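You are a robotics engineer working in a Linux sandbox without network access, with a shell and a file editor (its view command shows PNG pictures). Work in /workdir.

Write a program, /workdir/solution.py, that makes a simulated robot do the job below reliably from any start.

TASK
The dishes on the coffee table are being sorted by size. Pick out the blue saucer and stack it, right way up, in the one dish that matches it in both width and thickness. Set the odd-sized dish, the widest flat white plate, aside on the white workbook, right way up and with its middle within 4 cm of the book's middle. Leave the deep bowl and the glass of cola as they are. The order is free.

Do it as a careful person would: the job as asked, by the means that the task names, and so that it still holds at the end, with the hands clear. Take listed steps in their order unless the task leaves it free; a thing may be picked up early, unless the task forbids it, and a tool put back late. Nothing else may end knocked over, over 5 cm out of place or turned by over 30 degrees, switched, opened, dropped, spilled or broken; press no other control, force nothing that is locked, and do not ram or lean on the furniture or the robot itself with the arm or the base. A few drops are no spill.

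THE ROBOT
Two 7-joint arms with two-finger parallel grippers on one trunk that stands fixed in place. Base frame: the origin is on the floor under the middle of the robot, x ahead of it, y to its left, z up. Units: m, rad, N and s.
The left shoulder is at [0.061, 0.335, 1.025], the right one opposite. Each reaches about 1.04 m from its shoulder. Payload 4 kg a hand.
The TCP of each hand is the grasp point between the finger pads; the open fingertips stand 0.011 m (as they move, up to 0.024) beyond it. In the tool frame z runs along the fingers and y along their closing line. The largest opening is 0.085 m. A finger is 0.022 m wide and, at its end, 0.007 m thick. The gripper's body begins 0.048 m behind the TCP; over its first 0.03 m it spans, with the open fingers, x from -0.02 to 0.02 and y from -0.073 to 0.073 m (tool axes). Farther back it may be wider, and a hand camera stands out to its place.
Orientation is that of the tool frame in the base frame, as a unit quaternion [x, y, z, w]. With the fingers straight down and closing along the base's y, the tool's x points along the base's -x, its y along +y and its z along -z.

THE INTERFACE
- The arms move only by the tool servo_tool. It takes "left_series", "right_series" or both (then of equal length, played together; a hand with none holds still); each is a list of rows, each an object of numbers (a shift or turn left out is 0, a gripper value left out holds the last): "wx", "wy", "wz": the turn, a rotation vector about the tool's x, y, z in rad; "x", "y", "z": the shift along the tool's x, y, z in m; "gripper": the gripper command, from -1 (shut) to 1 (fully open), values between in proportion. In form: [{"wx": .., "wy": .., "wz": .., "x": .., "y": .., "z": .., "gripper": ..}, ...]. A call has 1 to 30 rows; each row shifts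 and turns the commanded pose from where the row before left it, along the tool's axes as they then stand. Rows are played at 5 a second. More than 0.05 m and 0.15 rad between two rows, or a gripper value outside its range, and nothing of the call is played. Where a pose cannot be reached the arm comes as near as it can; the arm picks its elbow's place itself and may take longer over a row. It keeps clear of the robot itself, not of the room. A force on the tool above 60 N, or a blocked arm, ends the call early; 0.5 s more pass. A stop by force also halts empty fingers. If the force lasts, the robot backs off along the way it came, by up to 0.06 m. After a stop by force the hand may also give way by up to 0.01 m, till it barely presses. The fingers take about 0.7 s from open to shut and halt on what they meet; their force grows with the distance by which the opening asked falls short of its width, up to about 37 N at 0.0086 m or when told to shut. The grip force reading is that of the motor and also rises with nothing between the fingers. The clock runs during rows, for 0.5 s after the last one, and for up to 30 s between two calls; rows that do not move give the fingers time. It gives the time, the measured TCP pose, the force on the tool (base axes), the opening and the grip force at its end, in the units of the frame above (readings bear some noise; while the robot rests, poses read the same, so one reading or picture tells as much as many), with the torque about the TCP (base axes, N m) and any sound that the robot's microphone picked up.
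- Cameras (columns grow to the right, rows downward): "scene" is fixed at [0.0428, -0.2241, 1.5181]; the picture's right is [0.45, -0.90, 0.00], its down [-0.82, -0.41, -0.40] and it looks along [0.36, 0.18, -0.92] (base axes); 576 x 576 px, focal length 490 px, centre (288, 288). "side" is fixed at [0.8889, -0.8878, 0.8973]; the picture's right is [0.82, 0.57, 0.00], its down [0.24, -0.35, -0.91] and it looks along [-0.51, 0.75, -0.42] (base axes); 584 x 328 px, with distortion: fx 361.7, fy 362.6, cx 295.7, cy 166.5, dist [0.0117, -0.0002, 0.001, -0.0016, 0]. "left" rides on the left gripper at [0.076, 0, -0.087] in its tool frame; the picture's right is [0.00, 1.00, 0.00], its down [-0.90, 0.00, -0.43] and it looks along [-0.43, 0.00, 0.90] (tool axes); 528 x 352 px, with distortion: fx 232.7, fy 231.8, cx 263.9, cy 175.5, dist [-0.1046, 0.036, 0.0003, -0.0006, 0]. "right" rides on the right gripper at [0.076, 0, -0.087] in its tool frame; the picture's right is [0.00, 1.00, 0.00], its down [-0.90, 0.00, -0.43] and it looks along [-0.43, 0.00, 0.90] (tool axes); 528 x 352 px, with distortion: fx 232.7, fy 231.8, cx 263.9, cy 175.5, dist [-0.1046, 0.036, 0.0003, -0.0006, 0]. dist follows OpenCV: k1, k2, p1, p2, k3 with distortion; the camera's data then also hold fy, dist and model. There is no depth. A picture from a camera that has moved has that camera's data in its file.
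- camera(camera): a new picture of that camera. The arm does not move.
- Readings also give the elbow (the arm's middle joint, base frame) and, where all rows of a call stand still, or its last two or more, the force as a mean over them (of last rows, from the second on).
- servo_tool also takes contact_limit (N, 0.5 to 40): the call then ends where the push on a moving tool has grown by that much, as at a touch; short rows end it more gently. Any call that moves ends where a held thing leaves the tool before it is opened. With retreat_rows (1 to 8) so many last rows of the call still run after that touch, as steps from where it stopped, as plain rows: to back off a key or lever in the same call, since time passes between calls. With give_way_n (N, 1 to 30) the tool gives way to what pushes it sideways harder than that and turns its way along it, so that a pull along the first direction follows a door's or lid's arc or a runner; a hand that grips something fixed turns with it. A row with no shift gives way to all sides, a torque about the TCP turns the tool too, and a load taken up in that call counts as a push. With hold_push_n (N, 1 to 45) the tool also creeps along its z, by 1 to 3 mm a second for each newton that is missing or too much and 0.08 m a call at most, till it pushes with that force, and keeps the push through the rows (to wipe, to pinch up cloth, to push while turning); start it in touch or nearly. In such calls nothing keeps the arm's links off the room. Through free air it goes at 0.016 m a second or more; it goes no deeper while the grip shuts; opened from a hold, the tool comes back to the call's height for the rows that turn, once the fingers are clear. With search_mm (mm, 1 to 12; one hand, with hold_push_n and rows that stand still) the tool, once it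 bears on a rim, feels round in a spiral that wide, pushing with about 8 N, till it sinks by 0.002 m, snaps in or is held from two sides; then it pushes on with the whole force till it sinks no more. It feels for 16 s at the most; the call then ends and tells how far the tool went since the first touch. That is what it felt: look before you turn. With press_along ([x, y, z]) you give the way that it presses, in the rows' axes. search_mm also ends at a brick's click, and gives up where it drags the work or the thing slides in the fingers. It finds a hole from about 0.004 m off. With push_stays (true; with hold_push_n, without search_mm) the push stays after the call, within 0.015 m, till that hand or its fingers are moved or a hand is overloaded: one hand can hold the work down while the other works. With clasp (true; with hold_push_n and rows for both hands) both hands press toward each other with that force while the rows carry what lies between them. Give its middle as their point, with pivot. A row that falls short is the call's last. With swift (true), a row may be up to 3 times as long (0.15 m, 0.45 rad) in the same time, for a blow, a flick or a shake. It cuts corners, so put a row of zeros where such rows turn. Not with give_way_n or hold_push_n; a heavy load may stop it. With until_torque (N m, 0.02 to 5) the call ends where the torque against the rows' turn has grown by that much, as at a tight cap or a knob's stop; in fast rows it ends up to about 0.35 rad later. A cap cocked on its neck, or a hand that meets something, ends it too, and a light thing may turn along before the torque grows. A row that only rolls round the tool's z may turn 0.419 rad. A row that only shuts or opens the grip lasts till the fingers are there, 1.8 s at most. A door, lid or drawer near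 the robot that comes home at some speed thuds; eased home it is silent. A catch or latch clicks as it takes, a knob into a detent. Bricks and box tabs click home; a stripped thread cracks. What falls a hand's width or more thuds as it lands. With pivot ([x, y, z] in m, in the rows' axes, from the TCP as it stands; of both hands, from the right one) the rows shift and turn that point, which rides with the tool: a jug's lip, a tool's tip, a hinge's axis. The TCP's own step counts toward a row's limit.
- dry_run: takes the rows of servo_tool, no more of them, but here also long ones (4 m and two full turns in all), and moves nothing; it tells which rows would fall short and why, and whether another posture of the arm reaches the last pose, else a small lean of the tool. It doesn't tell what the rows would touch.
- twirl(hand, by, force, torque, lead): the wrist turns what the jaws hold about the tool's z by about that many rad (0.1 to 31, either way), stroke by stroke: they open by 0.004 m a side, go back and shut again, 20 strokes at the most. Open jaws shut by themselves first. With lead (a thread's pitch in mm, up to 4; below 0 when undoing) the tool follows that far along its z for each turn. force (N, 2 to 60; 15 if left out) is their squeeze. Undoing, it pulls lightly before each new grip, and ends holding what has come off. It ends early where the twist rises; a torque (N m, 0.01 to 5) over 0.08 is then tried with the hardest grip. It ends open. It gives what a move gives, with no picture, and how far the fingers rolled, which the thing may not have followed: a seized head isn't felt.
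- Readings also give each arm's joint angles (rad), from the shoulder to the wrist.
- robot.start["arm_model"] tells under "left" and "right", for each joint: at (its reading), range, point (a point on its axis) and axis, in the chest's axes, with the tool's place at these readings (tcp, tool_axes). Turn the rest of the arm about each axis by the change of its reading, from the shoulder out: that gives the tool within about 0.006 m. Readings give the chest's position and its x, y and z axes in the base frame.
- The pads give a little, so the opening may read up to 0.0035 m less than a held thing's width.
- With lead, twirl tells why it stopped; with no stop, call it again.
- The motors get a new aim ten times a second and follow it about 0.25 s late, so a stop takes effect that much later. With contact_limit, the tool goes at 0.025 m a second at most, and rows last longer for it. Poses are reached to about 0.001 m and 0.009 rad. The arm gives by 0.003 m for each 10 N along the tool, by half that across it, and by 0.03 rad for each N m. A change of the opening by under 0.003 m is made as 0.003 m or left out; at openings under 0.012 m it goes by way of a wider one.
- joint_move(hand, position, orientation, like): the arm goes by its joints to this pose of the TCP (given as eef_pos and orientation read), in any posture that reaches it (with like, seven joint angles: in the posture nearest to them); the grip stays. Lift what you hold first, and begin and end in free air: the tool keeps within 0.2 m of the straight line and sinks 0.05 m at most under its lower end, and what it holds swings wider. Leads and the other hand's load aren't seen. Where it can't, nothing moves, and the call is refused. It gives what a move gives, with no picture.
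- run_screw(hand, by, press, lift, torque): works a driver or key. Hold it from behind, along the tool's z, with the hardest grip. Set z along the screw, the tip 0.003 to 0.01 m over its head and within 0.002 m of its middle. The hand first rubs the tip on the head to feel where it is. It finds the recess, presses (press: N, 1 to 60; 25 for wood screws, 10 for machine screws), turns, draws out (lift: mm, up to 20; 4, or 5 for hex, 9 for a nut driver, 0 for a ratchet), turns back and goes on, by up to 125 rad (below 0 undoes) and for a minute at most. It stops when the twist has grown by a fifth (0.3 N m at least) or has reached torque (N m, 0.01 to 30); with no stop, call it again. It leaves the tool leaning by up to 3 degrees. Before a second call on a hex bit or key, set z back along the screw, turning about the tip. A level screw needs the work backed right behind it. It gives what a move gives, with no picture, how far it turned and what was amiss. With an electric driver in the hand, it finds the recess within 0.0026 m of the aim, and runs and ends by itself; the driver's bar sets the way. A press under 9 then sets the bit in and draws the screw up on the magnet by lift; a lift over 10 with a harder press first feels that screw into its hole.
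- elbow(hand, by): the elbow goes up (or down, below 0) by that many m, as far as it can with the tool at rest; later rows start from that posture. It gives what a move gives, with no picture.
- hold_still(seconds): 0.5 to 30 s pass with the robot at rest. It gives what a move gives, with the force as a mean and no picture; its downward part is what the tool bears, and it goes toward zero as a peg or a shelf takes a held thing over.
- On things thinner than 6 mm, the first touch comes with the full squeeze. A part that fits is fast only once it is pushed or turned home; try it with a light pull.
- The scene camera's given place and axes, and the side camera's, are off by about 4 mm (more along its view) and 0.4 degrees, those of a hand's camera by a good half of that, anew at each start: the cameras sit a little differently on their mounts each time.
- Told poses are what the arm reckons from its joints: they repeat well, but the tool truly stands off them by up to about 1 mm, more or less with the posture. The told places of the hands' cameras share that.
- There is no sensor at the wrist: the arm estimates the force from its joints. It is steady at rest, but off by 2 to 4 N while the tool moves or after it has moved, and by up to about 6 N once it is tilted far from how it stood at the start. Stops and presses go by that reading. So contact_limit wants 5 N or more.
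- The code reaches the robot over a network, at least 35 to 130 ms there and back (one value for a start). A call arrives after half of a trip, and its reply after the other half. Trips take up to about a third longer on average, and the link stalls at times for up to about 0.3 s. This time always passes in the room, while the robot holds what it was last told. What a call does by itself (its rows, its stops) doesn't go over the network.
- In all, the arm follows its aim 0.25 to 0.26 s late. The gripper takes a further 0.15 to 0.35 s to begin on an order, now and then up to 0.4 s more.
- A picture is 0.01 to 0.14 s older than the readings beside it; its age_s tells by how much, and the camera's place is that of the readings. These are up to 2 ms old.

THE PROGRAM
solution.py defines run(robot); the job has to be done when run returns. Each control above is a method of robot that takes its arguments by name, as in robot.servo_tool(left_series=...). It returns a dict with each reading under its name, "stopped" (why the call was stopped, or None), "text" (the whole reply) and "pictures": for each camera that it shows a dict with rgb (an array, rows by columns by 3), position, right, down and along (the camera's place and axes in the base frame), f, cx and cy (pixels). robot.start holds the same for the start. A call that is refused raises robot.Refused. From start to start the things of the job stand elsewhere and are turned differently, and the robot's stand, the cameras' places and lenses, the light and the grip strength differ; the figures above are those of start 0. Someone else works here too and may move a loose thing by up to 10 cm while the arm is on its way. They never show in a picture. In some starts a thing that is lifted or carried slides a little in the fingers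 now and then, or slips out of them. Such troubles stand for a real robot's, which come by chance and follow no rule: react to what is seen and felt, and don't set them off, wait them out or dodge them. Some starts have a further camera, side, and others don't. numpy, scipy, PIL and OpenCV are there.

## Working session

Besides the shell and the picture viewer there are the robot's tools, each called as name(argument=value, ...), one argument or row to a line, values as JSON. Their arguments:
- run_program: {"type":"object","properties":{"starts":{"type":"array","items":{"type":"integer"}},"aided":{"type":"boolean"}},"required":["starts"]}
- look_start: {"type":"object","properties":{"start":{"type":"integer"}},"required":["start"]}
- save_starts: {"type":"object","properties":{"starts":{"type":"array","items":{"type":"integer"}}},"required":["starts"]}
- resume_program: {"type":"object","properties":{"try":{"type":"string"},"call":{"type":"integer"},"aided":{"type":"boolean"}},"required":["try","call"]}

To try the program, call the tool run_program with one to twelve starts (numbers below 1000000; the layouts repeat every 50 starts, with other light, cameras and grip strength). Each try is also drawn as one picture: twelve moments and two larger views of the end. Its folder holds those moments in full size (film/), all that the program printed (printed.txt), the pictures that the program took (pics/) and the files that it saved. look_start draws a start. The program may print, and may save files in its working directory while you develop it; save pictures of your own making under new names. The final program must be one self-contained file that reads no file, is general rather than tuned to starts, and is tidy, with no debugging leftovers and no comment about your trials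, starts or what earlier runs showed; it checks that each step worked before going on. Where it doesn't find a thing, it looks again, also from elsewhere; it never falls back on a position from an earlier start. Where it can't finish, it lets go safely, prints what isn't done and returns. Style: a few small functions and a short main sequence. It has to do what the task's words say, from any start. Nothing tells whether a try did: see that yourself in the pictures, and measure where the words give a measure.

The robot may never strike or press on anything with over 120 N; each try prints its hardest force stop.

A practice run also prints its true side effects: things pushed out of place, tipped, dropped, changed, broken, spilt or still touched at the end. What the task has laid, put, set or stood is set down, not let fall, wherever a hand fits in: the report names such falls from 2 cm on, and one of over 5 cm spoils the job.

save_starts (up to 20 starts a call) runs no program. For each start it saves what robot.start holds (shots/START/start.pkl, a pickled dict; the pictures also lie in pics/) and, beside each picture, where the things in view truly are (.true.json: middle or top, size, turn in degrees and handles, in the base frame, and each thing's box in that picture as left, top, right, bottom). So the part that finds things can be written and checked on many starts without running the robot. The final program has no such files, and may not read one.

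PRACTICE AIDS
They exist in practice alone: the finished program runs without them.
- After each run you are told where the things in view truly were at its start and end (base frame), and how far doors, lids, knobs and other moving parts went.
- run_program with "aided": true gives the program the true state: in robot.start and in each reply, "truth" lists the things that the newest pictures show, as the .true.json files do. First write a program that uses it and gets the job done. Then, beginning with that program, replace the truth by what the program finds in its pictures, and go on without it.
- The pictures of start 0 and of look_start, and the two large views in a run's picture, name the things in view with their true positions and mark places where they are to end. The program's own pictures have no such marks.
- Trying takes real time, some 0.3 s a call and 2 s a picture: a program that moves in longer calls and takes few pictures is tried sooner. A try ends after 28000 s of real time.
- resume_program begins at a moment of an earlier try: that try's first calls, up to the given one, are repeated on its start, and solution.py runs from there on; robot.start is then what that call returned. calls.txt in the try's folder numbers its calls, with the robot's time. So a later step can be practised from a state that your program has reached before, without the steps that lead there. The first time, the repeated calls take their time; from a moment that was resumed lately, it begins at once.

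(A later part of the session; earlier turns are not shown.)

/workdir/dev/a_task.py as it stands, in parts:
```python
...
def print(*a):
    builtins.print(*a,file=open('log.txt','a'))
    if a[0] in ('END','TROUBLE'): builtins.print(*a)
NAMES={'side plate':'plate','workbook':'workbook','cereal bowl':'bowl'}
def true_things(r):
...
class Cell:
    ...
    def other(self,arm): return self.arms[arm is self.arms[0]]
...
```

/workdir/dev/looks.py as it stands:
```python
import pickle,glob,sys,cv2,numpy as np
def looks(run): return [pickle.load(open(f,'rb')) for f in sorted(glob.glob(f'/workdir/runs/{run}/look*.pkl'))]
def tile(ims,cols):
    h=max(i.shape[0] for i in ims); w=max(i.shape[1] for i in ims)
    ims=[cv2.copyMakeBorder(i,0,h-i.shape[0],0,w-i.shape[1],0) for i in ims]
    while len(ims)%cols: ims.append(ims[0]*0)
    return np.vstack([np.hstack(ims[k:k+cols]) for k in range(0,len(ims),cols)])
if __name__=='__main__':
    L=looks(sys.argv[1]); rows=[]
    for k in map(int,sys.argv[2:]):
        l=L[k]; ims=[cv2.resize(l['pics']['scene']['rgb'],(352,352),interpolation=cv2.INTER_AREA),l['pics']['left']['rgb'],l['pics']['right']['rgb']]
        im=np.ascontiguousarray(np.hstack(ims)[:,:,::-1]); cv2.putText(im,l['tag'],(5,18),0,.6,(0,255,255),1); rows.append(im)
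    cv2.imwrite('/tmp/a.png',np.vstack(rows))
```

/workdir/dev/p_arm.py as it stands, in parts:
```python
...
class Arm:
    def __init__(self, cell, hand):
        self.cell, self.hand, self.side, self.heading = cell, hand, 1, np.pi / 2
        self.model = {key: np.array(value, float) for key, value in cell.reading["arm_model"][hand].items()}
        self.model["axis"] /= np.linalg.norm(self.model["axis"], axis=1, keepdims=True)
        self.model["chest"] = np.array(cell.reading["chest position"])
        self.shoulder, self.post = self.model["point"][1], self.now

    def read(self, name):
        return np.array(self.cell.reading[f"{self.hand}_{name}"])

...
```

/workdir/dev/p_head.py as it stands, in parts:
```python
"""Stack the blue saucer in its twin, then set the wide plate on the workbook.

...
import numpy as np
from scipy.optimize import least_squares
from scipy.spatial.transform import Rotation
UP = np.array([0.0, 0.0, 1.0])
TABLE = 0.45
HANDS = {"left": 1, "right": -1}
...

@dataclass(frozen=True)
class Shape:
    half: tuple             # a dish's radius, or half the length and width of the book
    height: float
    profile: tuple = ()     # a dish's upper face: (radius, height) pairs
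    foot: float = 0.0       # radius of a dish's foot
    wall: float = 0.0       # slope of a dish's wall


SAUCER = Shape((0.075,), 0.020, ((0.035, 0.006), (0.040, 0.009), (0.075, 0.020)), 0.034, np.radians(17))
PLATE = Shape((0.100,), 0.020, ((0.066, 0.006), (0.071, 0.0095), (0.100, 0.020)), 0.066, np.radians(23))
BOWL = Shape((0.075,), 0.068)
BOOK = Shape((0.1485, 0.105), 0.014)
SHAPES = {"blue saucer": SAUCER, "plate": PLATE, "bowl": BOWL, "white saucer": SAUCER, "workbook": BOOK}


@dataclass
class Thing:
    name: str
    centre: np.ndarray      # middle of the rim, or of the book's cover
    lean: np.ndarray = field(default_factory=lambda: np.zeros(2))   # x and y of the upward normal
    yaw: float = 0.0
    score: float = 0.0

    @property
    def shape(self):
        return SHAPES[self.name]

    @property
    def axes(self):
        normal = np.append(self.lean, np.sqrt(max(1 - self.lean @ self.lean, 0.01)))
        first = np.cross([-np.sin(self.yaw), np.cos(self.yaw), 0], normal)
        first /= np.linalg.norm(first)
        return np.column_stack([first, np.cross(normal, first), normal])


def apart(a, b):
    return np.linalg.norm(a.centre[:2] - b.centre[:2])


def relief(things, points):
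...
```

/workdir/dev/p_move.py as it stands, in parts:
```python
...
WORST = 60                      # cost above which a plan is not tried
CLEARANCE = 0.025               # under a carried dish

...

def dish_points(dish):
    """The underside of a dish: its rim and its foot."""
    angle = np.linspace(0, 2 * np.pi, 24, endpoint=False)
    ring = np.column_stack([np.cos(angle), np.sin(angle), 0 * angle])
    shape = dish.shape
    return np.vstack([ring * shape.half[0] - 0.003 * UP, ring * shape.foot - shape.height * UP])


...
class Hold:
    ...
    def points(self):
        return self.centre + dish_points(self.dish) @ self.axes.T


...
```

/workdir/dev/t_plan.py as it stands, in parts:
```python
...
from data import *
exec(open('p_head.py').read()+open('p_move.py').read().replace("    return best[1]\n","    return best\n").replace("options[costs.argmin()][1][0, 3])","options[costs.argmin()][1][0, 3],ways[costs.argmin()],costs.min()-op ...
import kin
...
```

View /tmp/b.png

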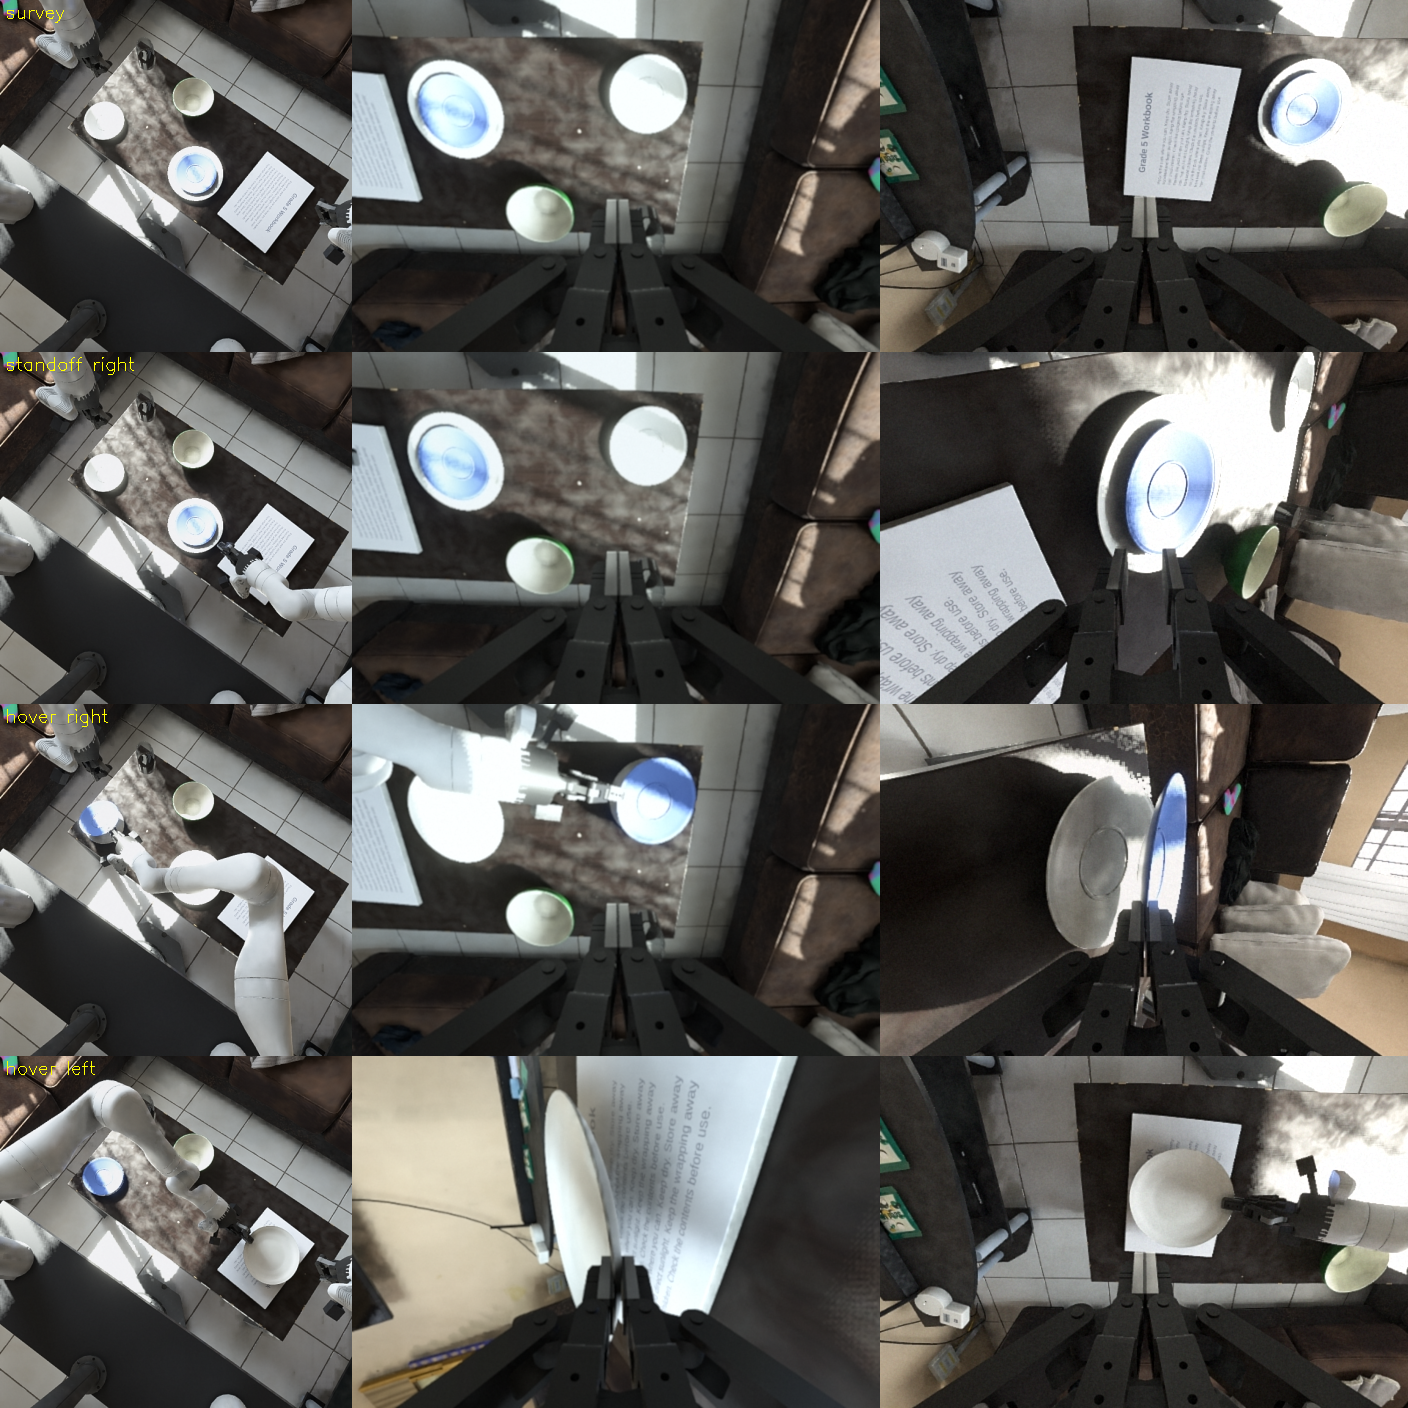

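View /tmp/a.png

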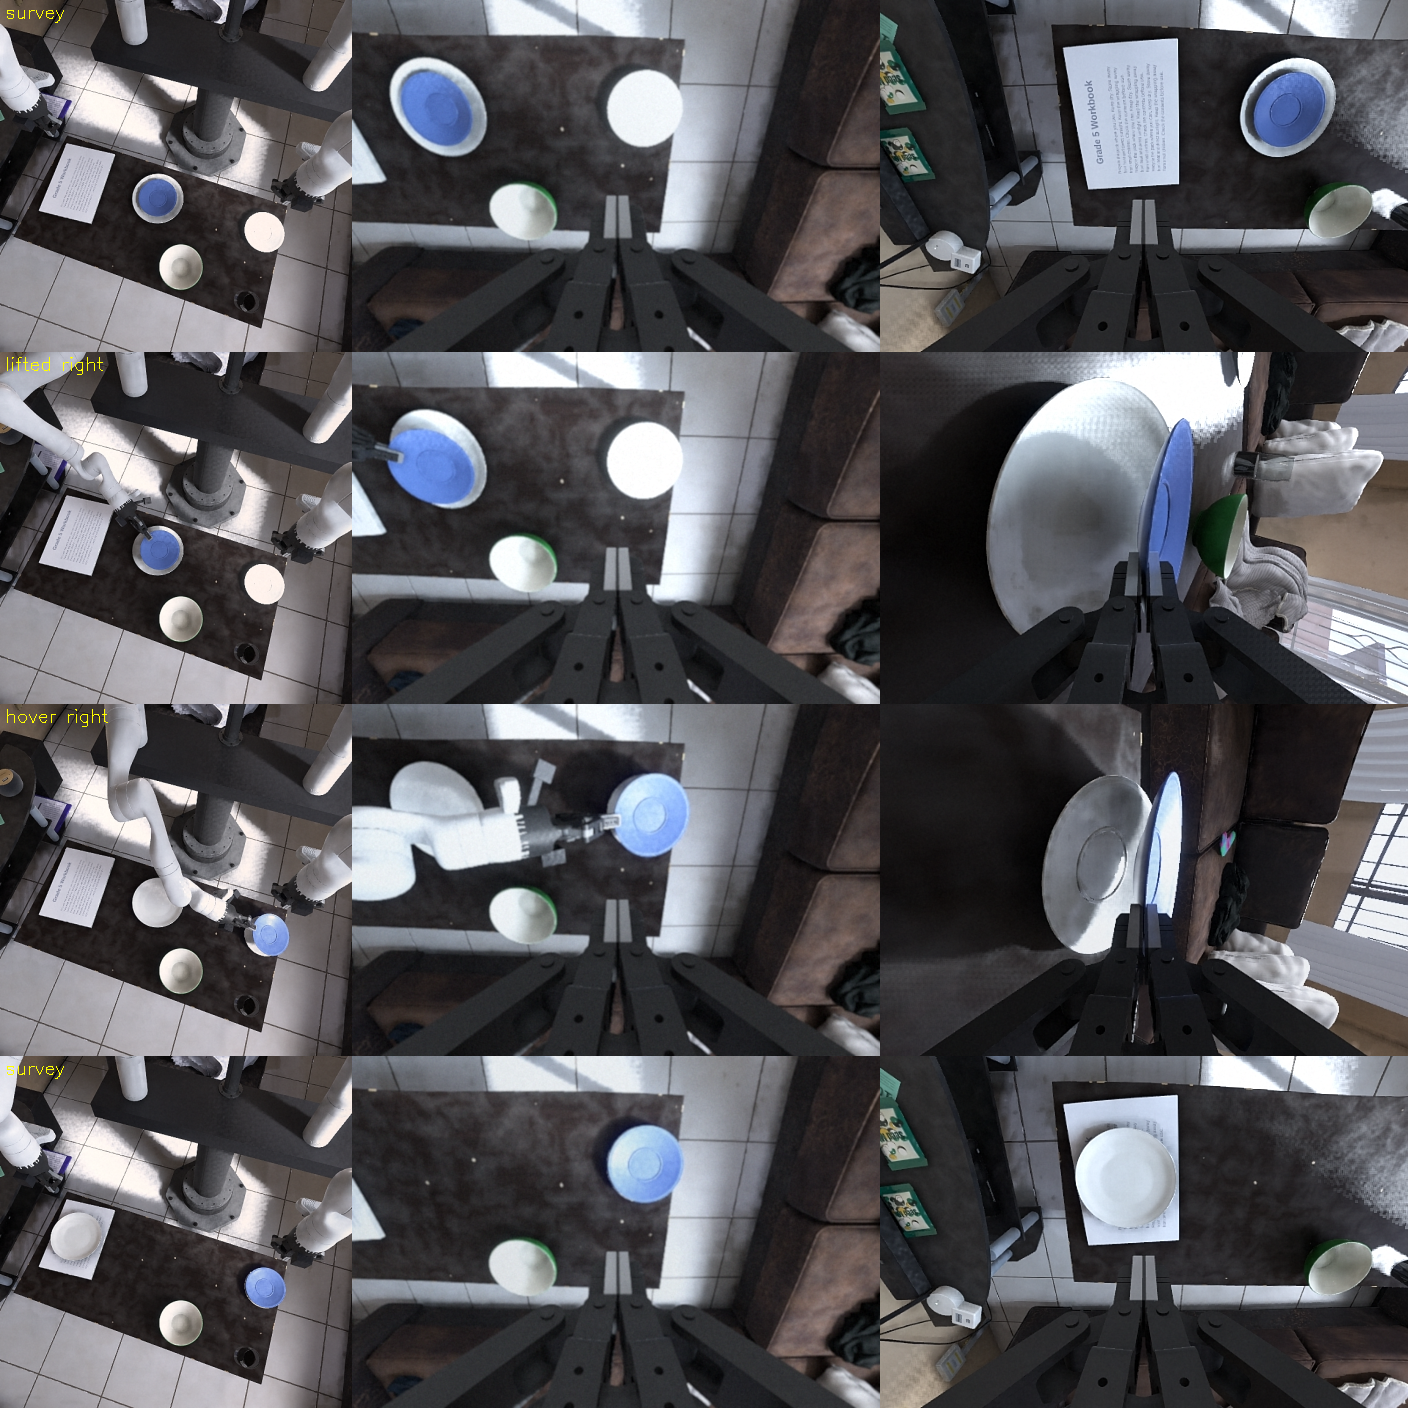

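```bash
cd /workdir/dev; python - <<'E'
s=open('p_head.py').read()
s=s.replace("from scipy.optimize import least_squares","from scipy.optimize import linprog")
s=s[:s.index("@dataclass(frozen=True)")]+'''@dataclass(frozen=True)
class Shape:
    half: tuple             # a dish's radius, or half the length and width of the book
    height: float
    foot: float = 0.0       # radius of a dish's foot
    wall: float = 0.0       # slope of a dish's wall
    profile: tuple = ()     # a dish's upper face: (radius, height) pairs


SAUCER = Shape((0.075,), 0.020, 0.030, np.radians(17), ((0.035, 0.006), (0.040, 0.009), (0.075, 0.020)))
PLATE = Shape((0.100,), 0.020, 0.066, np.radians(23), ((0.066, 0.006), (0.071, 0.0095), (0.100, 0.020)))
BOWL = Shape((0.075,), 0.068, 0.040)
BOOK = Shape((0.1485, 0.105), 0.014)
SHAPES = {"blue saucer": SAUCER, "bowl": BOWL, "plate": PLATE, "white saucer": SAUCER, "workbook": BOOK}  # top first


@dataclass
class Thing:
    name: str
    centre: np.ndarray      # middle of the rim, or of the book's cover
    lean: np.ndarray = field(default_factory=lambda: np.zeros(2))   # x and y of the upward normal
    yaw: float = 0.0
    score: float = 0.0      # share of the outline that the newest pictures show, summed over them

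    @property
    def shape(self):
        return SHAPES[self.name]

    @property
    def axes(self):
        normal = np.append(self.lean, np.sqrt(max(1 - self.lean @ self.lean, 0.01)))
        first = np.cross([-np.sin(self.yaw), np.cos(self.yaw), 0], normal)
        first /= np.linalg.norm(first)
        return np.column_stack([first, np.cross(normal, first), normal])

    @property
    def pose(self):
        return np.concatenate([self.centre, self.lean, [self.yaw]])

    def at(self, pose):
        return replace(self, centre=pose[:3], lean=pose[3:5], yaw=pose[5])


def apart(a, b):
    return np.linalg.norm(a.centre[:2] - b.centre[:2])


def ring(count):
    angle = np.linspace(0, 2 * np.pi, count, endpoint=False)
    return np.column_stack([np.cos(angle), np.sin(angle), 0 * angle])


def outline(shape, count):
    """Points along a thing's upper edge and the outward directions there, in its own axes."""
    if shape is not BOOK:
        return ring(count) * shape.half[0], ring(count)
    outward = np.repeat(ring(4), count // 4, axis=0)
    along = np.cross(UP, outward) * np.tile(np.linspace(-0.93, 0.93, count // 4), 4)[:, None]
    return (outward + along) * [*shape.half, 0], outward


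def underside(shape):
    """Points all over a dish's underside, in its own axes."""
    radii = np.linspace(shape.foot, shape.half[0], 8)
    depths = np.linspace(shape.height, 0.003, 8)
    wall = [ring(24) * radius - depth * UP for radius, depth in zip(radii, depths)]
    return np.vstack([ring(12) * shape.foot / 2 - shape.height * UP, *wall])


def relief(things, points, margin=0.003):
    """Height of what lies on the table under each point. The bowl is given a wide berth."""
    top = np.full(points.shape[:-1], TABLE)
    for thing in things:
        shape, offset = thing.shape, points[..., :2] - thing.centre[:2]
        height = thing.centre[2] - offset @ thing.lean
        radius = np.linalg.norm(offset, axis=-1)
        if shape is BOOK:
            inside = (np.abs(offset @ thing.axes[:2, :2]) < np.add(shape.half, margin)).all(-1)
        elif shape is BOWL:
            inside, height = radius < shape.half[0] + 6 * margin, height + 5 * margin
        else:
            inside = radius < shape.half[0] + margin
            height = height - shape.height + np.interp(radius, *zip(*shape.profile))
        top = np.where(inside, np.maximum(top, height), top)
    return top


def settled(thing, things):
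    """The thing as it comes to rest on the table and on those things that can lie under it."""
    if thing.shape in (BOOK, BOWL):
        return replace(thing, centre=np.append(thing.centre[:2], TABLE + thing.shape.height), lean=np.zeros(2))
    order = list(SHAPES)
    below = [other for other in things if order.index(other.name) > order.index(thing.name) and other.shape is not BOWL]
    points = underside(thing.shape)
    ground = relief(below, thing.centre + points, 0) - points[:, 2]
    rest = linprog([1, 0, 0], np.column_stack([-np.ones(len(points)), points[:, :2]]), -ground, bounds=(None, None)).x
    return replace(thing, centre=np.append(thing.centre[:2], rest[0]), lean=rest[1:])
'''
open('p_head.py','w').write(s)
s=open('p_move.py').read()
old=s[s.index("def dish_points(dish):"):s.index("@dataclass\nclass Hold")]
s=s.replace(old,'').replace("dish_points(self.dish)","underside(self.dish.shape)")
s=s.replace("CLEARANCE = 0.025","CLEARANCE = 0.018")
open('p_move.py','w').write(s)
E
cat > p_see.py <<'E'


# ---------------------------------------------------------------- seeing

CELL = 0.004                                                # grid of the search
MOUNT = np.array([0.002, 0.002, 0.003, 0.004, 0.004, 0.004, 0.3])   # how far a hand's camera may be off


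class View:
    """A picture. Its mount is the camera's error: a shift, a turn, and how far bright things swell in it."""

    def __init__(self, camera, picture, mount):
        self.camera, self.picture, self.mount = camera, picture, mount
        self.place = np.array(picture["position"])
        self.axes = np.array([picture["right"], picture["down"], picture["along"]])
        rgb = cv2.GaussianBlur(np.asarray(picture["rgb"], np.float32), (0, 0), 0.7)
        self.white = rgb.min(2)
        self.blue = rgb[..., 2] - rgb[..., :2].mean(2)
        self.free = np.ones(self.white.shape, np.float32)

    def channel(self, thing):
        """A picture in which the thing is brighter than what is around it."""
        return 1.5 * self.blue + 0.25 * self.white if thing.name == "blue saucer" else self.white

    def project(self, points, mount=None):
        mount = self.mount if mount is None else mount
        local = (points - self.place - mount[:3] @ self.axes) @ (self.axes.T @ Rotation.from_rotvec(mount[3:6]).as_matrix())
        x, y = np.moveaxis(local[..., :2] / np.maximum(local[..., 2:], 0.01), -1, 0)
        k1, k2, p1, p2, k3 = self.picture.get("dist", np.zeros(5))
        r = np.minimum(x * x + y * y, 9)
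        scale = 1 + r * (k1 + r * (k2 + r * k3)) + 2 * (p1 * y + p2 * x)
        focal = self.picture["f"], self.picture.get("fy", self.picture["f"])
        pixels = np.stack([x * scale + p2 * r, y * scale + p1 * r], -1) * focal + (self.picture["cx"], self.picture["cy"])
        return np.where(local[..., 2:] > 0.01, pixels, -1e4)

    def uncover(self):
        """Marks all of the picture as free to look at, but for its border and the hand's own fingers."""
        self.free[:] = 0
        self.free[2:-2, 2:-2] = 1
        if self.camera in HANDS:
            fingers = [(235, 200), (293, 200), (305, 240), (355, 250), (500, 352), (28, 352), (173, 250), (223, 240)]
            cv2.fillPoly(self.free, [np.int32(fingers)], 0)

    def cover(self, thing):
        """Marks what the thing hides."""
        if thing.shape is not BOOK:
            points = np.vstack([outline(thing.shape, 48)[0], underside(thing.shape)])
            pixels = self.project(thing.centre + points @ thing.axes.T)
            if np.abs(pixels).max() < 3000:
                hull = cv2.convexHull(np.int32(np.round(pixels)))
                cv2.fillConvexPoly(self.free, hull, 0)
                cv2.polylines(self.free, [hull], True, 0, 4)


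def sample(image, pixels):
    return cv2.remap(image, np.float32(pixels), None, cv2.INTER_LINEAR)


def matches(view, thing, grid, yaws):
    """How well the thing's outline matches the picture's edges, for each yaw and each place on the grid."""
    pixels = view.project(grid)
    flat = cv2.GaussianBlur(sample(view.channel(thing), pixels), (0, 0), 0.6)
    slope = np.array(np.gradient(flat))
    slope *= cv2.erode(sample(view.free, pixels), None) / np.sqrt((slope ** 2).sum(0) + 36)
    facing = -np.tensordot(np.float32(ring(36)[:, :2]), slope, 1)
    facing *= facing * facing
    if thing.shape is PLATE:
        facing = np.maximum(facing, -0.6 * facing) - 0.1 * (slope ** 2).sum(0)
    facing = np.pad(facing, ((0, 0), (50, 50), (50, 50)))
    points, outward = outline(thing.shape, 36)
    scores = np.zeros((len(yaws), *flat.shape), np.float32)
    for score, yaw in zip(scores, yaws):
        turn = Rotation.from_rotvec(yaw * UP).apply
        for (x, y, _), (dx, dy, _) in zip(np.int32(np.round(turn(points) / CELL)) + 50, turn(outward)):
            score += facing[round(np.arctan2(dy, dx) / np.radians(10)) % 36, x:x + len(flat), y:y + flat.shape[1]] / 36
        score[:] = cv2.dilate(score, None)
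    if thing.name == "blue saucer":
        scores *= 0.3 + cv2.blur(np.clip(sample(view.blue, pixels) / 40 - 0.3, 0, 0.7), (29, 29))
    return cv2.GaussianBlur(np.moveaxis(scores, 0, -1), (0, 0), 1).reshape(*flat.shape, -1)


def search(views, thing, reach):
    """Places within reach of the thing, in its plane, and its yaws, with how well each matches the pictures."""
    steps = [np.arange(-half - max(thing.shape.half) - 0.04, half + max(thing.shape.half) + 0.04, CELL) for half in reach]
    offsets = np.stack(np.meshgrid(*steps, indexing="ij"), -1)
    grid = thing.centre + offsets @ replace(thing, yaw=0).axes[:, :2].T
    yaws = np.radians(np.arange(0, 180, 4) if thing.shape is BOOK else [0])
    scores = sum(matches(view, thing, grid, yaws) for view in views)
    inside = (np.abs(offsets) <= reach).all(-1)
    return grid[inside], yaws[scores.argmax(-1)[inside]], scores.max(-1)[inside]
E
cat > t_search.py <<'E'
import sys,time
from looks import *
exec(open('p_head.py').read()+open('p_see.py').read())
NAMES={'side plate':'plate','workbook':'workbook','cereal bowl':'bowl'}
def true_things(r):
    out={}; S=[t for t in r.get('truth',[]) if t['name']=='saucer' and 'centre' in t]
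    for t in r.get('truth',[]):
        if 'centre' in t and t['name'] in NAMES: out[NAMES[t['name']]]=t
    for t in S:
        out['white saucer' if abs(t['centre'][2]-.46)<.0015 and (len(S)==1 or t is S[1]) or (len(S)==2 and t is S[1]) else 'blue saucer']=t
    return {n:Thing(n,np.array(t['centre'])+[0,0,SHAPES[n].height/2],yaw=np.radians(t['yaw']) if n=='workbook' else 0,score=t.get('tilt',0)) for n,t in out.items()}
RUNS=sorted(r.split('/')[-1] for p in ('009','010','011') for r in glob.glob(f'/workdir/runs/{p}_*'))
if __name__=='__main__':
  for run in RUNS:
    for k,l in enumerate(looks(run)):
        if l['tag']!=sys.argv[1]: continue
        T=true_things(l['reading']); t0=time.time()
        views=[View(c,p,np.zeros(7)) for c,p in l['pics'].items()]
        for v in views: v.uncover()
        out=f'{run:12} {k:2}'
        for n in SHAPES:
            th=Thing(n,np.array([.55,0,TABLE+SHAPES[n].height+(.006 if n in('blue saucer',) else .006 if n=='plate' else 0)]))
            P,Y,S=search(views,th,(.4,.8))
            if n in T:
                d=np.linalg.norm(P[:,:2]-T[n].centre[:2],axis=1); a=S[d<.015].max(); b=S[d>.04].max()
                out+=f" | {n[:4]} {a:.2f} {b:.2f}{'!' if b>.7*a else ' '}"
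            i=S.argmax(); th=replace(th,centre=P[i],yaw=Y[i])
            for v in views: v.cover(th)
        print(out,f'{time.time()-t0:.1f}s')
E
python t_search.py survey
```

```text
009_start0    1 | blue 2.33 0.53  | plat 2.25 0.57  | whit 1.96 0.69  | work 1.77 0.95  1.0s
009_start0    5 | blue 1.76 0.26  | plat 2.35 0.52  | whit 0.06 0.68! | work 1.35 0.85  0.8s
009_start0    9 | blue 1.75 0.25  | plat 1.03 0.56  | whit 0.08 0.62! | work 1.15 0.73  1.0s
009_start1    1 | blue 2.65 0.66  | plat 2.48 0.71  | whit 2.30 0.62  | work 1.86 0.98  1.0s
009_start1    5 | blue 2.05 0.25  | plat 2.52 0.57  | whit 0.07 0.62! | work 1.44 0.79  1.0s
009_start1    9 | blue 1.12 0.17  | plat 1.44 0.67  | work 1.32 0.80  1.0s
010_start2    1 | blue 2.35 0.47  | plat 2.37 0.70  | whit 0.03 0.85! | work 1.51 0.87  0.9s
010_start2    5 | blue 0.36 0.20  | plat 2.49 0.70  | whit 0.28 0.86! | work 1.50 0.87  0.9s
010_start2    9 | blue 0.35 0.18  | plat 1.22 0.72  | whit 0.28 0.83! | work 1.28 0.80  0.9s
010_start3    1 | blue 1.75 0.54  | bowl 1.76 1.10  | plat 2.34 0.65  | whit 1.85 0.74  | work 1.68 0.97  0.9s
010_start3    5 | blue 1.13 0.23  | bowl 1.74 1.05  | plat 2.39 0.72  | whit 0.26 0.73! | work 1.09 0.96! 0.9s
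010_start3    9 | blue 1.03 0.22  | bowl 1.76 0.66  | plat 1.01 0.59  | whit 0.25 0.70! | work 1.46 0.76  0.9s
010_start4    1 | blue 2.52 0.51  | bowl 1.86 1.31! | plat 2.29 0.79  | whit 1.80 0.88  | work 2.05 1.28  0.9s
010_start4    5 | blue 1.59 0.23  | bowl 1.85 0.84  | plat 2.42 0.81  | whit 0.01 0.88! | work 1.53 0.81  1.0s
010_start4    9 | blue 0.90 0.18  | bowl 1.58 0.87  | plat 1.54 0.73  | work 1.36 0.93  0.9s
010_start5    1 | blue 2.54 0.62  | plat 2.29 0.67  | whit 1.88 0.80  | work 2.17 1.08  1.0s
010_start5    5 | blue 0.81 0.33  | plat 2.36 0.67  | whit 0.11 0.79! | work 1.60 0.81  0.9s
010_start5    9 | blue 0.84 0.26  | plat 1.30 0.71  | whit 0.12 0.77! | work 1.39 0.81  0.9s
010_start6    1 | blue 2.51 0.62  | bowl 2.17 1.40  | plat 2.32 0.58  | whit 1.88 0.77  | work 2.05 1.06  1.0s
010_start6    5 | blue 1.81 0.23  | bowl 2.18 0.81  | plat 2.41 0.58  | whit 0.02 0.75! | work 1.50 0.84  0.8s
010_start6    9 | blue 0.92 0.20  | bowl 1.21 0.96! | plat 1.47 0.80  | work 1.53 0.87  0.9s
010_start7    1 | blue 2.17 0.61  | plat 2.34 0.71  | whit 1.84 0.64  | work 1.86 1.02  0.8s
010_start7    5 | blue 0.91 0.22  | plat 2.39 0.58  | whit 0.12 0.65! | work 1.46 0.88  0.8s
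010_start7    9 | blue 0.88 0.18  | plat 1.07 0.58  | whit 0.12 0.59! | work 1.18 0.88! 0.8s
010_start8    1 | blue 2.63 0.78  | plat 2.49 0.54  | whit 1.86 0.62  | work 1.94 1.04  0.8s
010_start8    5 | blue 1.78 0.29  | plat 2.54 0.59  | whit 0.06 0.64! | work 1.45 0.86  1.0s
010_start8    9 | blue 1.76 0.28  | plat 0.96 0.55  | whit 0.07 0.62! | work 1.24 0.84  0.9s
010_start9    1 | blue 2.54 0.69  | plat 2.44 0.78  | whit 2.21 0.77  | work 2.02 1.10  1.0s
010_start9    5 | blue 2.06 0.31  | plat 2.47 0.60  | whit 0.09 0.77! | work 1.52 0.88  0.9s
010_start9    9 | blue 1.97 0.31  | plat 0.85 0.65! | whit 0.10 0.74! | work 1.31 0.68  1.0s
011_start10   1 | blue 2.54 0.64  | bowl 1.96 1.04  | plat 2.48 0.70  | whit 1.91 0.80  | work 2.15 1.10  1.0s
011_start10   6 | blue 1.76 0.22  | bowl 1.95 0.88  | plat 2.53 0.69  | whit 0.08 0.80! | work 1.60 0.86  0.9s
011_start10  10 | blue 1.77 0.19  | bowl 1.94 0.63  | plat 1.12 0.69  | whit 0.06 0.79! | work 1.29 0.76  0.9s
011_start11   1 | blue 2.53 0.73  | plat 2.36 0.61  | whit 1.93 0.72  | work 2.03 0.99  1.0s
011_start11   5 | blue 1.89 0.38  | plat 2.44 0.55  | whit 0.02 0.73! | work 1.59 0.80  0.9s
011_start11   9 | blue 1.88 0.26  | plat 1.33 0.61  | whit 0.01 0.62! | work 1.33 0.72  0.9s
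011_start12   1 | blue 1.07 0.48  | plat 2.26 0.67  | whit 1.88 0.79  | work 2.26 1.14  1.0s
011_start12   5 | blue 1.15 0.23  | plat 2.28 0.62  | whit 0.09 0.78! | work 1.74 0.92  0.9s
011_start12   9 | blue 0.98 0.17  | plat 1.26 0.78  | whit 0.05 0.83! | work 2.01 0.96  1.0s
011_start13   1 | blue 1.87 0.59  | plat 2.37 0.78  | whit 2.14 0.65  | work 1.92 1.07  1.0s
011_start13   5 | blue 1.38 0.25  | plat 2.36 0.55  | whit 0.16 0.65! | work 1.49 0.81  1.1s
011_start13   9 | blue 1.16 0.21  | plat 1.10 0.59  | whit 0.18 0.64! | work 1.21 0.78  0.9s
011_start14   1 | blue 2.33 0.51  | bowl 1.61 1.17! | plat 2.14 0.69  | whit 2.02 0.78  | work 1.82 1.02  1.1s
011_start14   5 | blue 1.81 0.22  | bowl 1.62 0.76  | plat 2.21 0.60  | whit 0.17 0.78! | work 1.31 0.88  0.9s
011_start14   9 | blue 1.81 0.22  | bowl 1.61 0.67  | plat 1.23 0.60  | whit 0.17 0.78! | work 1.61 0.91  1.0s
011_start15   1 | blue 2.60 0.57  | plat 2.42 0.85  | whit 2.19 0.80  | work 2.11 1.09  0.9s
011_start15   5 | blue 1.91 0.32  | plat 2.46 0.84  | whit 0.10 0.80! | work 1.53 0.84  1.0s
011_start15   9 | blue 1.81 0.28  | plat 0.83 0.89! | whit 0.10 0.68! | work 1.34 0.71  0.9s
011_start16   1 | blue 2.06 0.54  | plat 2.01 0.59  | whit 1.62 0.74  | work 1.64 0.89  0.9s
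011_start16   5 | blue 1.55 0.28  | plat 2.06 0.58  | whit 0.15 0.74! | work 1.20 0.81  1.0s
011_start16   9 | blue 1.54 0.28  | plat 1.04 0.58  | whit 0.23 0.70! | work 0.98 0.82! 0.8s
011_start17   1 | blue 1.83 0.60  | bowl 1.28 1.70! | plat 1.77 0.76  | whit 0.10 0.92! | work 1.23 1.01! 1.1s
011_start17   5 | blue 1.33 0.31  | bowl 1.29 0.87  | plat 1.83 0.72  | whit 0.19 0.93! | work 1.23 1.00! 1.0s
011_start17   9 | blue 1.25 0.29  | bowl 1.30 0.79  | plat 0.90 0.69! | whit 0.18 0.82! | work 0.92 1.04! 1.1s
011_start18   1 | blue 2.63 0.70  | plat 2.55 0.60  | whit 1.41 0.83  | work 1.99 1.06  1.0s
011_start18   5 | blue 1.07 0.25  | plat 2.59 0.57  | whit 0.13 0.81! | work 1.52 0.78  0.9s
011_start18   9 | blue 1.10 0.20  | plat 1.24 0.60  | whit 0.13 0.72! | work 1.29 0.77  0.9s
011_start19   1 | blue 2.59 0.76  | bowl 1.15 0.96! | plat 2.43 0.72  | whit 1.53 0.70  | work 1.86 1.08  1.0s
011_start19   4 | blue 0.20 0.32! | bowl 1.18 0.88! | plat 2.41 0.71  | whit 0.22 0.63! | work 1.61 1.08  1.0s
011_start19   7 | blue 1.27 0.33  | bowl 1.15 0.96! | plat 2.46 0.73  | whit 1.52 0.70  | work 1.61 1.08  1.0s
011_start19  11 | blue 1.25 0.32  | bowl 1.15 0.95! | plat 2.46 0.72  | whit 1.52 0.70  | work 1.61 1.08  0.9s
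011_start19  15 | blue 0.01 0.35! | bowl 1.16 0.96! | plat 2.47 0.70  | whit 1.53 0.66  | work 1.22 1.09! 1.0s
011_start19  18 | blue 1.99 0.32  | bowl 1.17 0.96! | plat 2.43 0.71  | whit 1.53 0.69  | work 1.46 1.09! 1.0s
011_start20   1 | blue 2.62 0.53  | plat 2.30 0.61  | whit 1.43 0.76  | work 1.98 0.95  1.0s
011_start20   5 | blue 1.13 0.24  | plat 2.36 0.62  | whit 0.06 0.75! | work 1.44 0.79  0.9s
011_start20   9 | blue 1.13 0.18  | plat 1.28 0.61  | whit 0.06 0.72! | work 1.23 0.79  1.0s
011_start21   1 | blue 1.68 0.42  | plat 2.16 0.62  | whit 1.78 0.58  | work 1.67 0.85  0.9s
011_start21   5 | blue 1.30 0.19  | plat 2.21 0.69  | whit 0.15 0.58! | work 1.70 0.84  0.9s
011_start21   9 | blue 1.26 0.19  | plat 1.22 0.72  | whit 0.15 0.70! | work 1.52 0.83  1.0s
```

```bash
cd /workdir/dev; cat > show.py <<'E'
import sys
from looks import *
rows=[]
for a in sys.argv[1:]:
    run,k=a.split(':'); l=looks(run)[int(k)]
    ims=[cv2.resize(l['pics']['scene']['rgb'],(352,352),interpolation=cv2.INTER_AREA),l['pics']['left']['rgb'],l['pics']['right']['rgb']]
    im=np.ascontiguousarray(np.hstack(ims)[:,:,::-1]); cv2.putText(im,a+' '+l['tag'],(5,18),0,.6,(0,255,255),1); rows.append(im)
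cv2.imwrite('/tmp/a.png',np.vstack(rows))
E
python show.py 010_start2:1 010_start2:5 011_start17:1 011_start15:9
```

```text
(no output)
```

View /tmp/a.png

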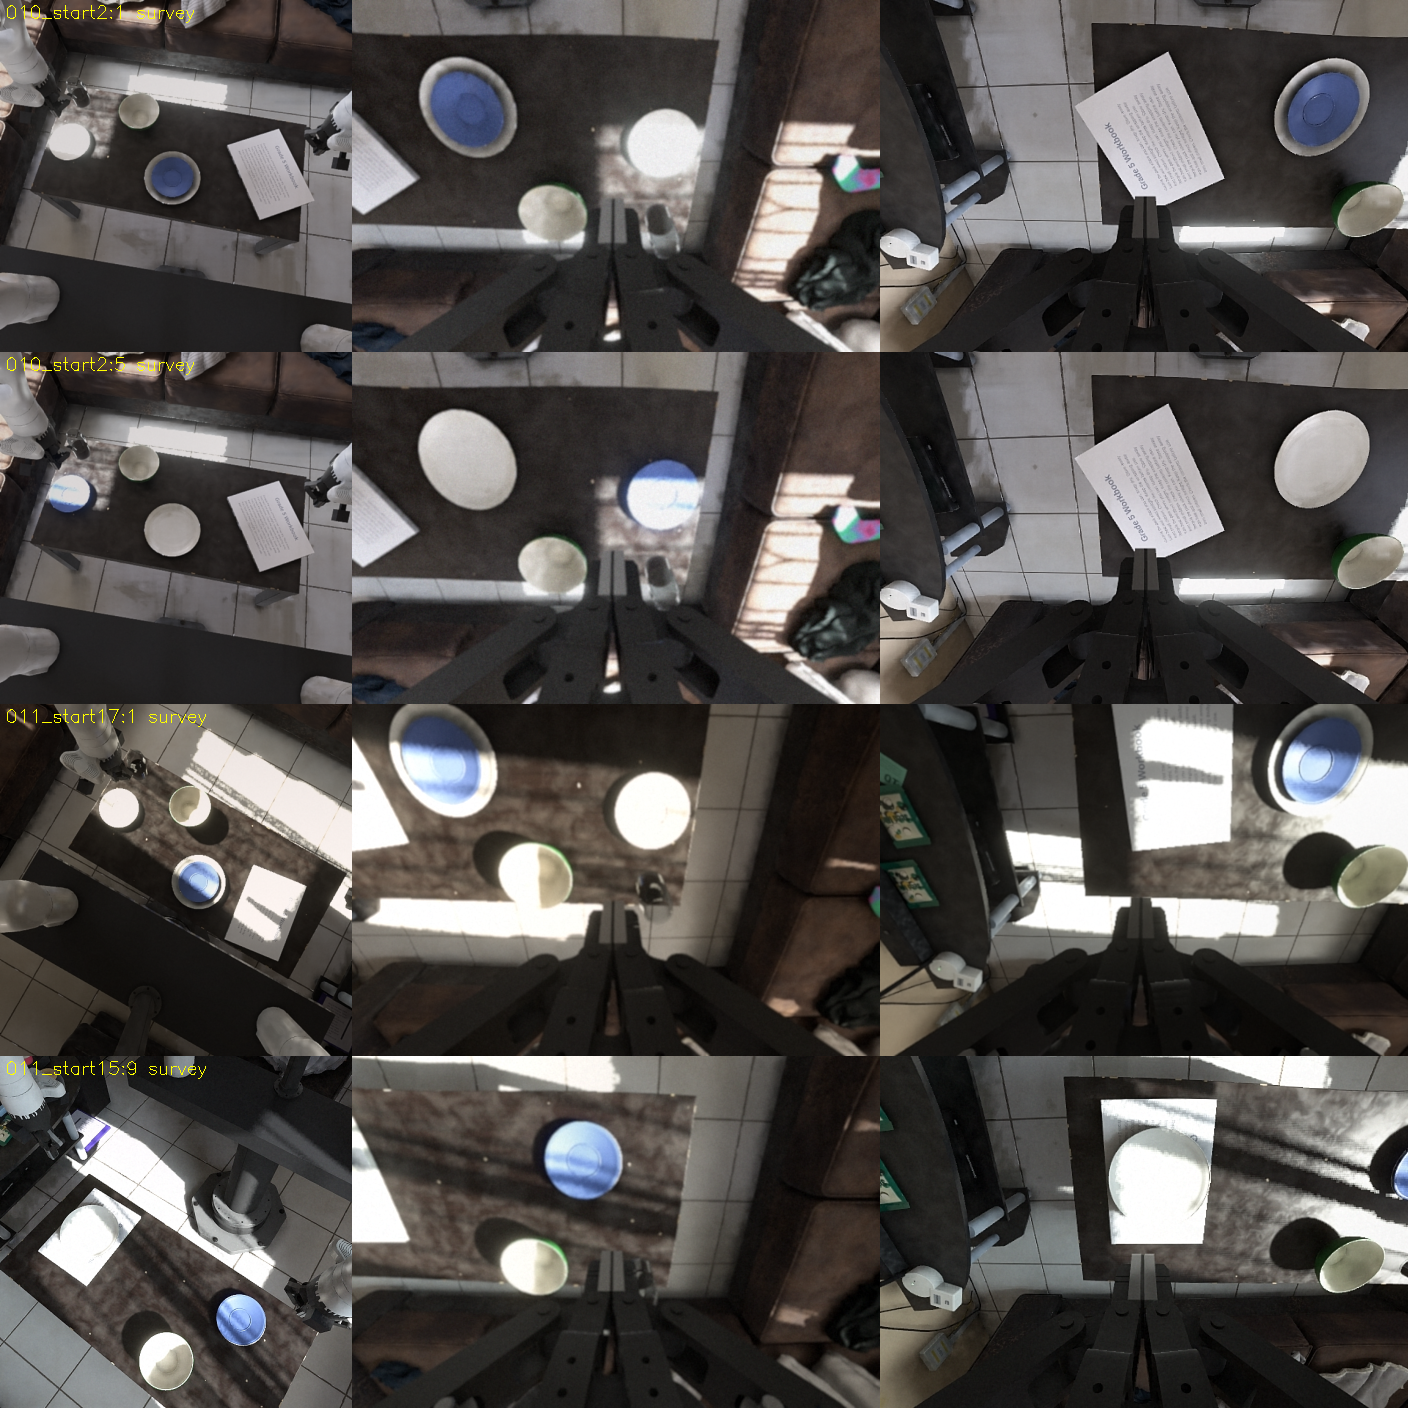

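save_starts(
  starts=[50,51,52,53,54,55,56,57,58,59,60,61,62,63,64,65,66,67,68,69],
)

```text
shots/50: start.pkl, pics/000_scene.true.json, pics/000_right.true.json, pics/000_left.true.json, pics/000_side.true.json
shots/51: start.pkl, pics/000_scene.true.json, pics/000_right.true.json, pics/000_left.true.json, pics/000_side.true.json
shots/52: start.pkl, pics/000_scene.true.json, pics/000_right.true.json, pics/000_left.true.json, pics/000_side.true.json
shots/53: start.pkl, pics/000_scene.true.json, pics/000_right.true.json, pics/000_left.true.json, pics/000_side.true.json
shots/54: start.pkl, pics/000_scene.true.json, pics/000_right.true.json, pics/000_left.true.json, pics/000_side.true.json
shots/55: start.pkl, pics/000_scene.true.json, pics/000_right.true.json, pics/000_left.true.json, pics/000_side.true.json
shots/56: start.pkl, pics/000_scene.true.json, pics/000_right.true.json, pics/000_left.true.json, pics/000_side.true.json
shots/57: start.pkl, pics/000_scene.true.json, pics/000_right.true.json, pics/000_left.true.json, pics/000_side.true.json
shots/58: start.pkl, pics/000_scene.true.json, pics/000_right.true.json, pics/000_left.true.json, pics/000_side.true.json
shots/59: start.pkl, pics/000_scene.true.json, pics/000_right.true.json, pics/000_left.true.json, pics/000_side.true.json
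shots/60: start.pkl, pics/000_scene.true.json, pics/000_right.true.json, pics/000_left.true.json, pics/000_side.true.json
shots/61: start.pkl, pics/000_scene.true.json, pics/000_right.true.json, pics/000_left.true.json, pics/000_side.true.json
shots/62: start.pkl, pics/000_scene.true.json, pics/000_right.true.json, pics/000_left.true.json, pics/000_side.true.json
shots/63: start.pkl, pics/000_scene.true.json, pics/000_right.true.json, pics/000_left.true.json, pics/000_side.true.json
shots/64: start.pkl, pics/000_scene.true.json, pics/000_right.true.json, pics/000_left.true.json, pics/000_side.true.json
shots/65: start.pkl, pics/000_scene.true.json, pics/000_right.true.json, pics/000_left.true.json, pics/000_side.true.json
shots/66: start.pkl, pics/000_scene.true.json, pics/000_right.true.json, pics/000_left.true.json, pics/000_side.true.json
shots/67: start.pkl, pics/000_scene.true.json, pics/000_right.true.json, pics/000_left.true.json, pics/000_side.true.json
shots/68: start.pkl, pics/000_scene.true.json, pics/000_right.true.json, pics/000_left.true.json, pics/000_side.true.json
shots/69: start.pkl, pics/000_scene.true.json, pics/000_right.true.json, pics/000_left.true.json, pics/000_side.true.json
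```

save_starts(
  starts=[70,71,72,73,74,75,76,77,78,79,100,101,102,103,104,105,106,107,108,109],
)

```text
shots/70: start.pkl, pics/000_scene.true.json, pics/000_right.true.json, pics/000_left.true.json, pics/000_side.true.json
shots/71: start.pkl, pics/000_scene.true.json, pics/000_right.true.json, pics/000_left.true.json, pics/000_side.true.json
shots/72: start.pkl, pics/000_scene.true.json, pics/000_right.true.json, pics/000_left.true.json, pics/000_side.true.json
shots/73: start.pkl, pics/000_scene.true.json, pics/000_right.true.json, pics/000_left.true.json, pics/000_side.true.json
shots/74: start.pkl, pics/000_scene.true.json, pics/000_right.true.json, pics/000_left.true.json, pics/000_side.true.json
shots/75: start.pkl, pics/000_scene.true.json, pics/000_right.true.json, pics/000_left.true.json, pics/000_side.true.json
shots/76: start.pkl, pics/000_scene.true.json, pics/000_right.true.json, pics/000_left.true.json, pics/000_side.true.json
shots/77: start.pkl, pics/000_scene.true.json, pics/000_right.true.json, pics/000_left.true.json, pics/000_side.true.json
shots/78: start.pkl, pics/000_scene.true.json, pics/000_right.true.json, pics/000_left.true.json, pics/000_side.true.json
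shots/79: start.pkl, pics/000_scene.true.json, pics/000_right.true.json, pics/000_left.true.json, pics/000_side.true.json
shots/100: start.pkl, pics/000_scene.true.json, pics/000_right.true.json, pics/000_left.true.json, pics/000_side.true.json
shots/101: start.pkl, pics/000_scene.true.json, pics/000_right.true.json, pics/000_left.true.json, pics/000_side.true.json
shots/102: start.pkl, pics/000_scene.true.json, pics/000_right.true.json, pics/000_left.true.json, pics/000_side.true.json
shots/103: start.pkl, pics/000_scene.true.json, pics/000_right.true.json, pics/000_left.true.json, pics/000_side.true.json
shots/104: start.pkl, pics/000_scene.true.json, pics/000_right.true.json, pics/000_left.true.json, pics/000_side.true.json
shots/105: start.pkl, pics/000_scene.true.json, pics/000_right.true.json, pics/000_left.true.json, pics/000_side.true.json
shots/106: start.pkl, pics/000_scene.true.json, pics/000_right.true.json, pics/000_left.true.json, pics/000_side.true.json
shots/107: start.pkl, pics/000_scene.true.json, pics/000_right.true.json, pics/000_left.true.json, pics/000_side.true.json
shots/108: start.pkl, pics/000_scene.true.json, pics/000_right.true.json, pics/000_left.true.json, pics/000_side.true.json
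shots/109: start.pkl, pics/000_scene.true.json, pics/000_right.true.json, pics/000_left.true.json, pics/000_side.true.json
```

save_starts(
  starts=[110,111,112,113,114,115,116,117,118,119,120,121,122,123,124,125,126,127,128,129],
)

```text
shots/110: start.pkl, pics/000_scene.true.json, pics/000_right.true.json, pics/000_left.true.json, pics/000_side.true.json
shots/111: start.pkl, pics/000_scene.true.json, pics/000_right.true.json, pics/000_left.true.json, pics/000_side.true.json
shots/112: start.pkl, pics/000_scene.true.json, pics/000_right.true.json, pics/000_left.true.json, pics/000_side.true.json
shots/113: start.pkl, pics/000_scene.true.json, pics/000_right.true.json, pics/000_left.true.json, pics/000_side.true.json
shots/114: start.pkl, pics/000_scene.true.json, pics/000_right.true.json, pics/000_left.true.json, pics/000_side.true.json
shots/115: start.pkl, pics/000_scene.true.json, pics/000_right.true.json, pics/000_left.true.json, pics/000_side.true.json
shots/116: start.pkl, pics/000_scene.true.json, pics/000_right.true.json, pics/000_left.true.json, pics/000_side.true.json
shots/117: start.pkl, pics/000_scene.true.json, pics/000_right.true.json, pics/000_left.true.json, pics/000_side.true.json
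shots/118: start.pkl, pics/000_scene.true.json, pics/000_right.true.json, pics/000_left.true.json, pics/000_side.true.json
shots/119: start.pkl, pics/000_scene.true.json, pics/000_right.true.json, pics/000_left.true.json, pics/000_side.true.json
shots/120: start.pkl, pics/000_scene.true.json, pics/000_right.true.json, pics/000_left.true.json, pics/000_side.true.json
shots/121: start.pkl, pics/000_scene.true.json, pics/000_right.true.json, pics/000_left.true.json, pics/000_side.true.json
shots/122: start.pkl, pics/000_scene.true.json, pics/000_right.true.json, pics/000_left.true.json, pics/000_side.true.json
shots/123: start.pkl, pics/000_scene.true.json, pics/000_right.true.json, pics/000_left.true.json, pics/000_side.true.json
shots/124: start.pkl, pics/000_scene.true.json, pics/000_right.true.json, pics/000_left.true.json, pics/000_side.true.json
shots/125: start.pkl, pics/000_scene.true.json, pics/000_right.true.json, pics/000_left.true.json, pics/000_side.true.json
shots/126: start.pkl, pics/000_scene.true.json, pics/000_right.true.json, pics/000_left.true.json, pics/000_side.true.json
shots/127: start.pkl, pics/000_scene.true.json, pics/000_right.true.json, pics/000_left.true.json, pics/000_side.true.json
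shots/128: start.pkl, pics/000_scene.true.json, pics/000_right.true.json, pics/000_left.true.json, pics/000_side.true.json
shots/129: start.pkl, pics/000_scene.true.json, pics/000_right.true.json, pics/000_left.true.json, pics/000_side.true.json
```

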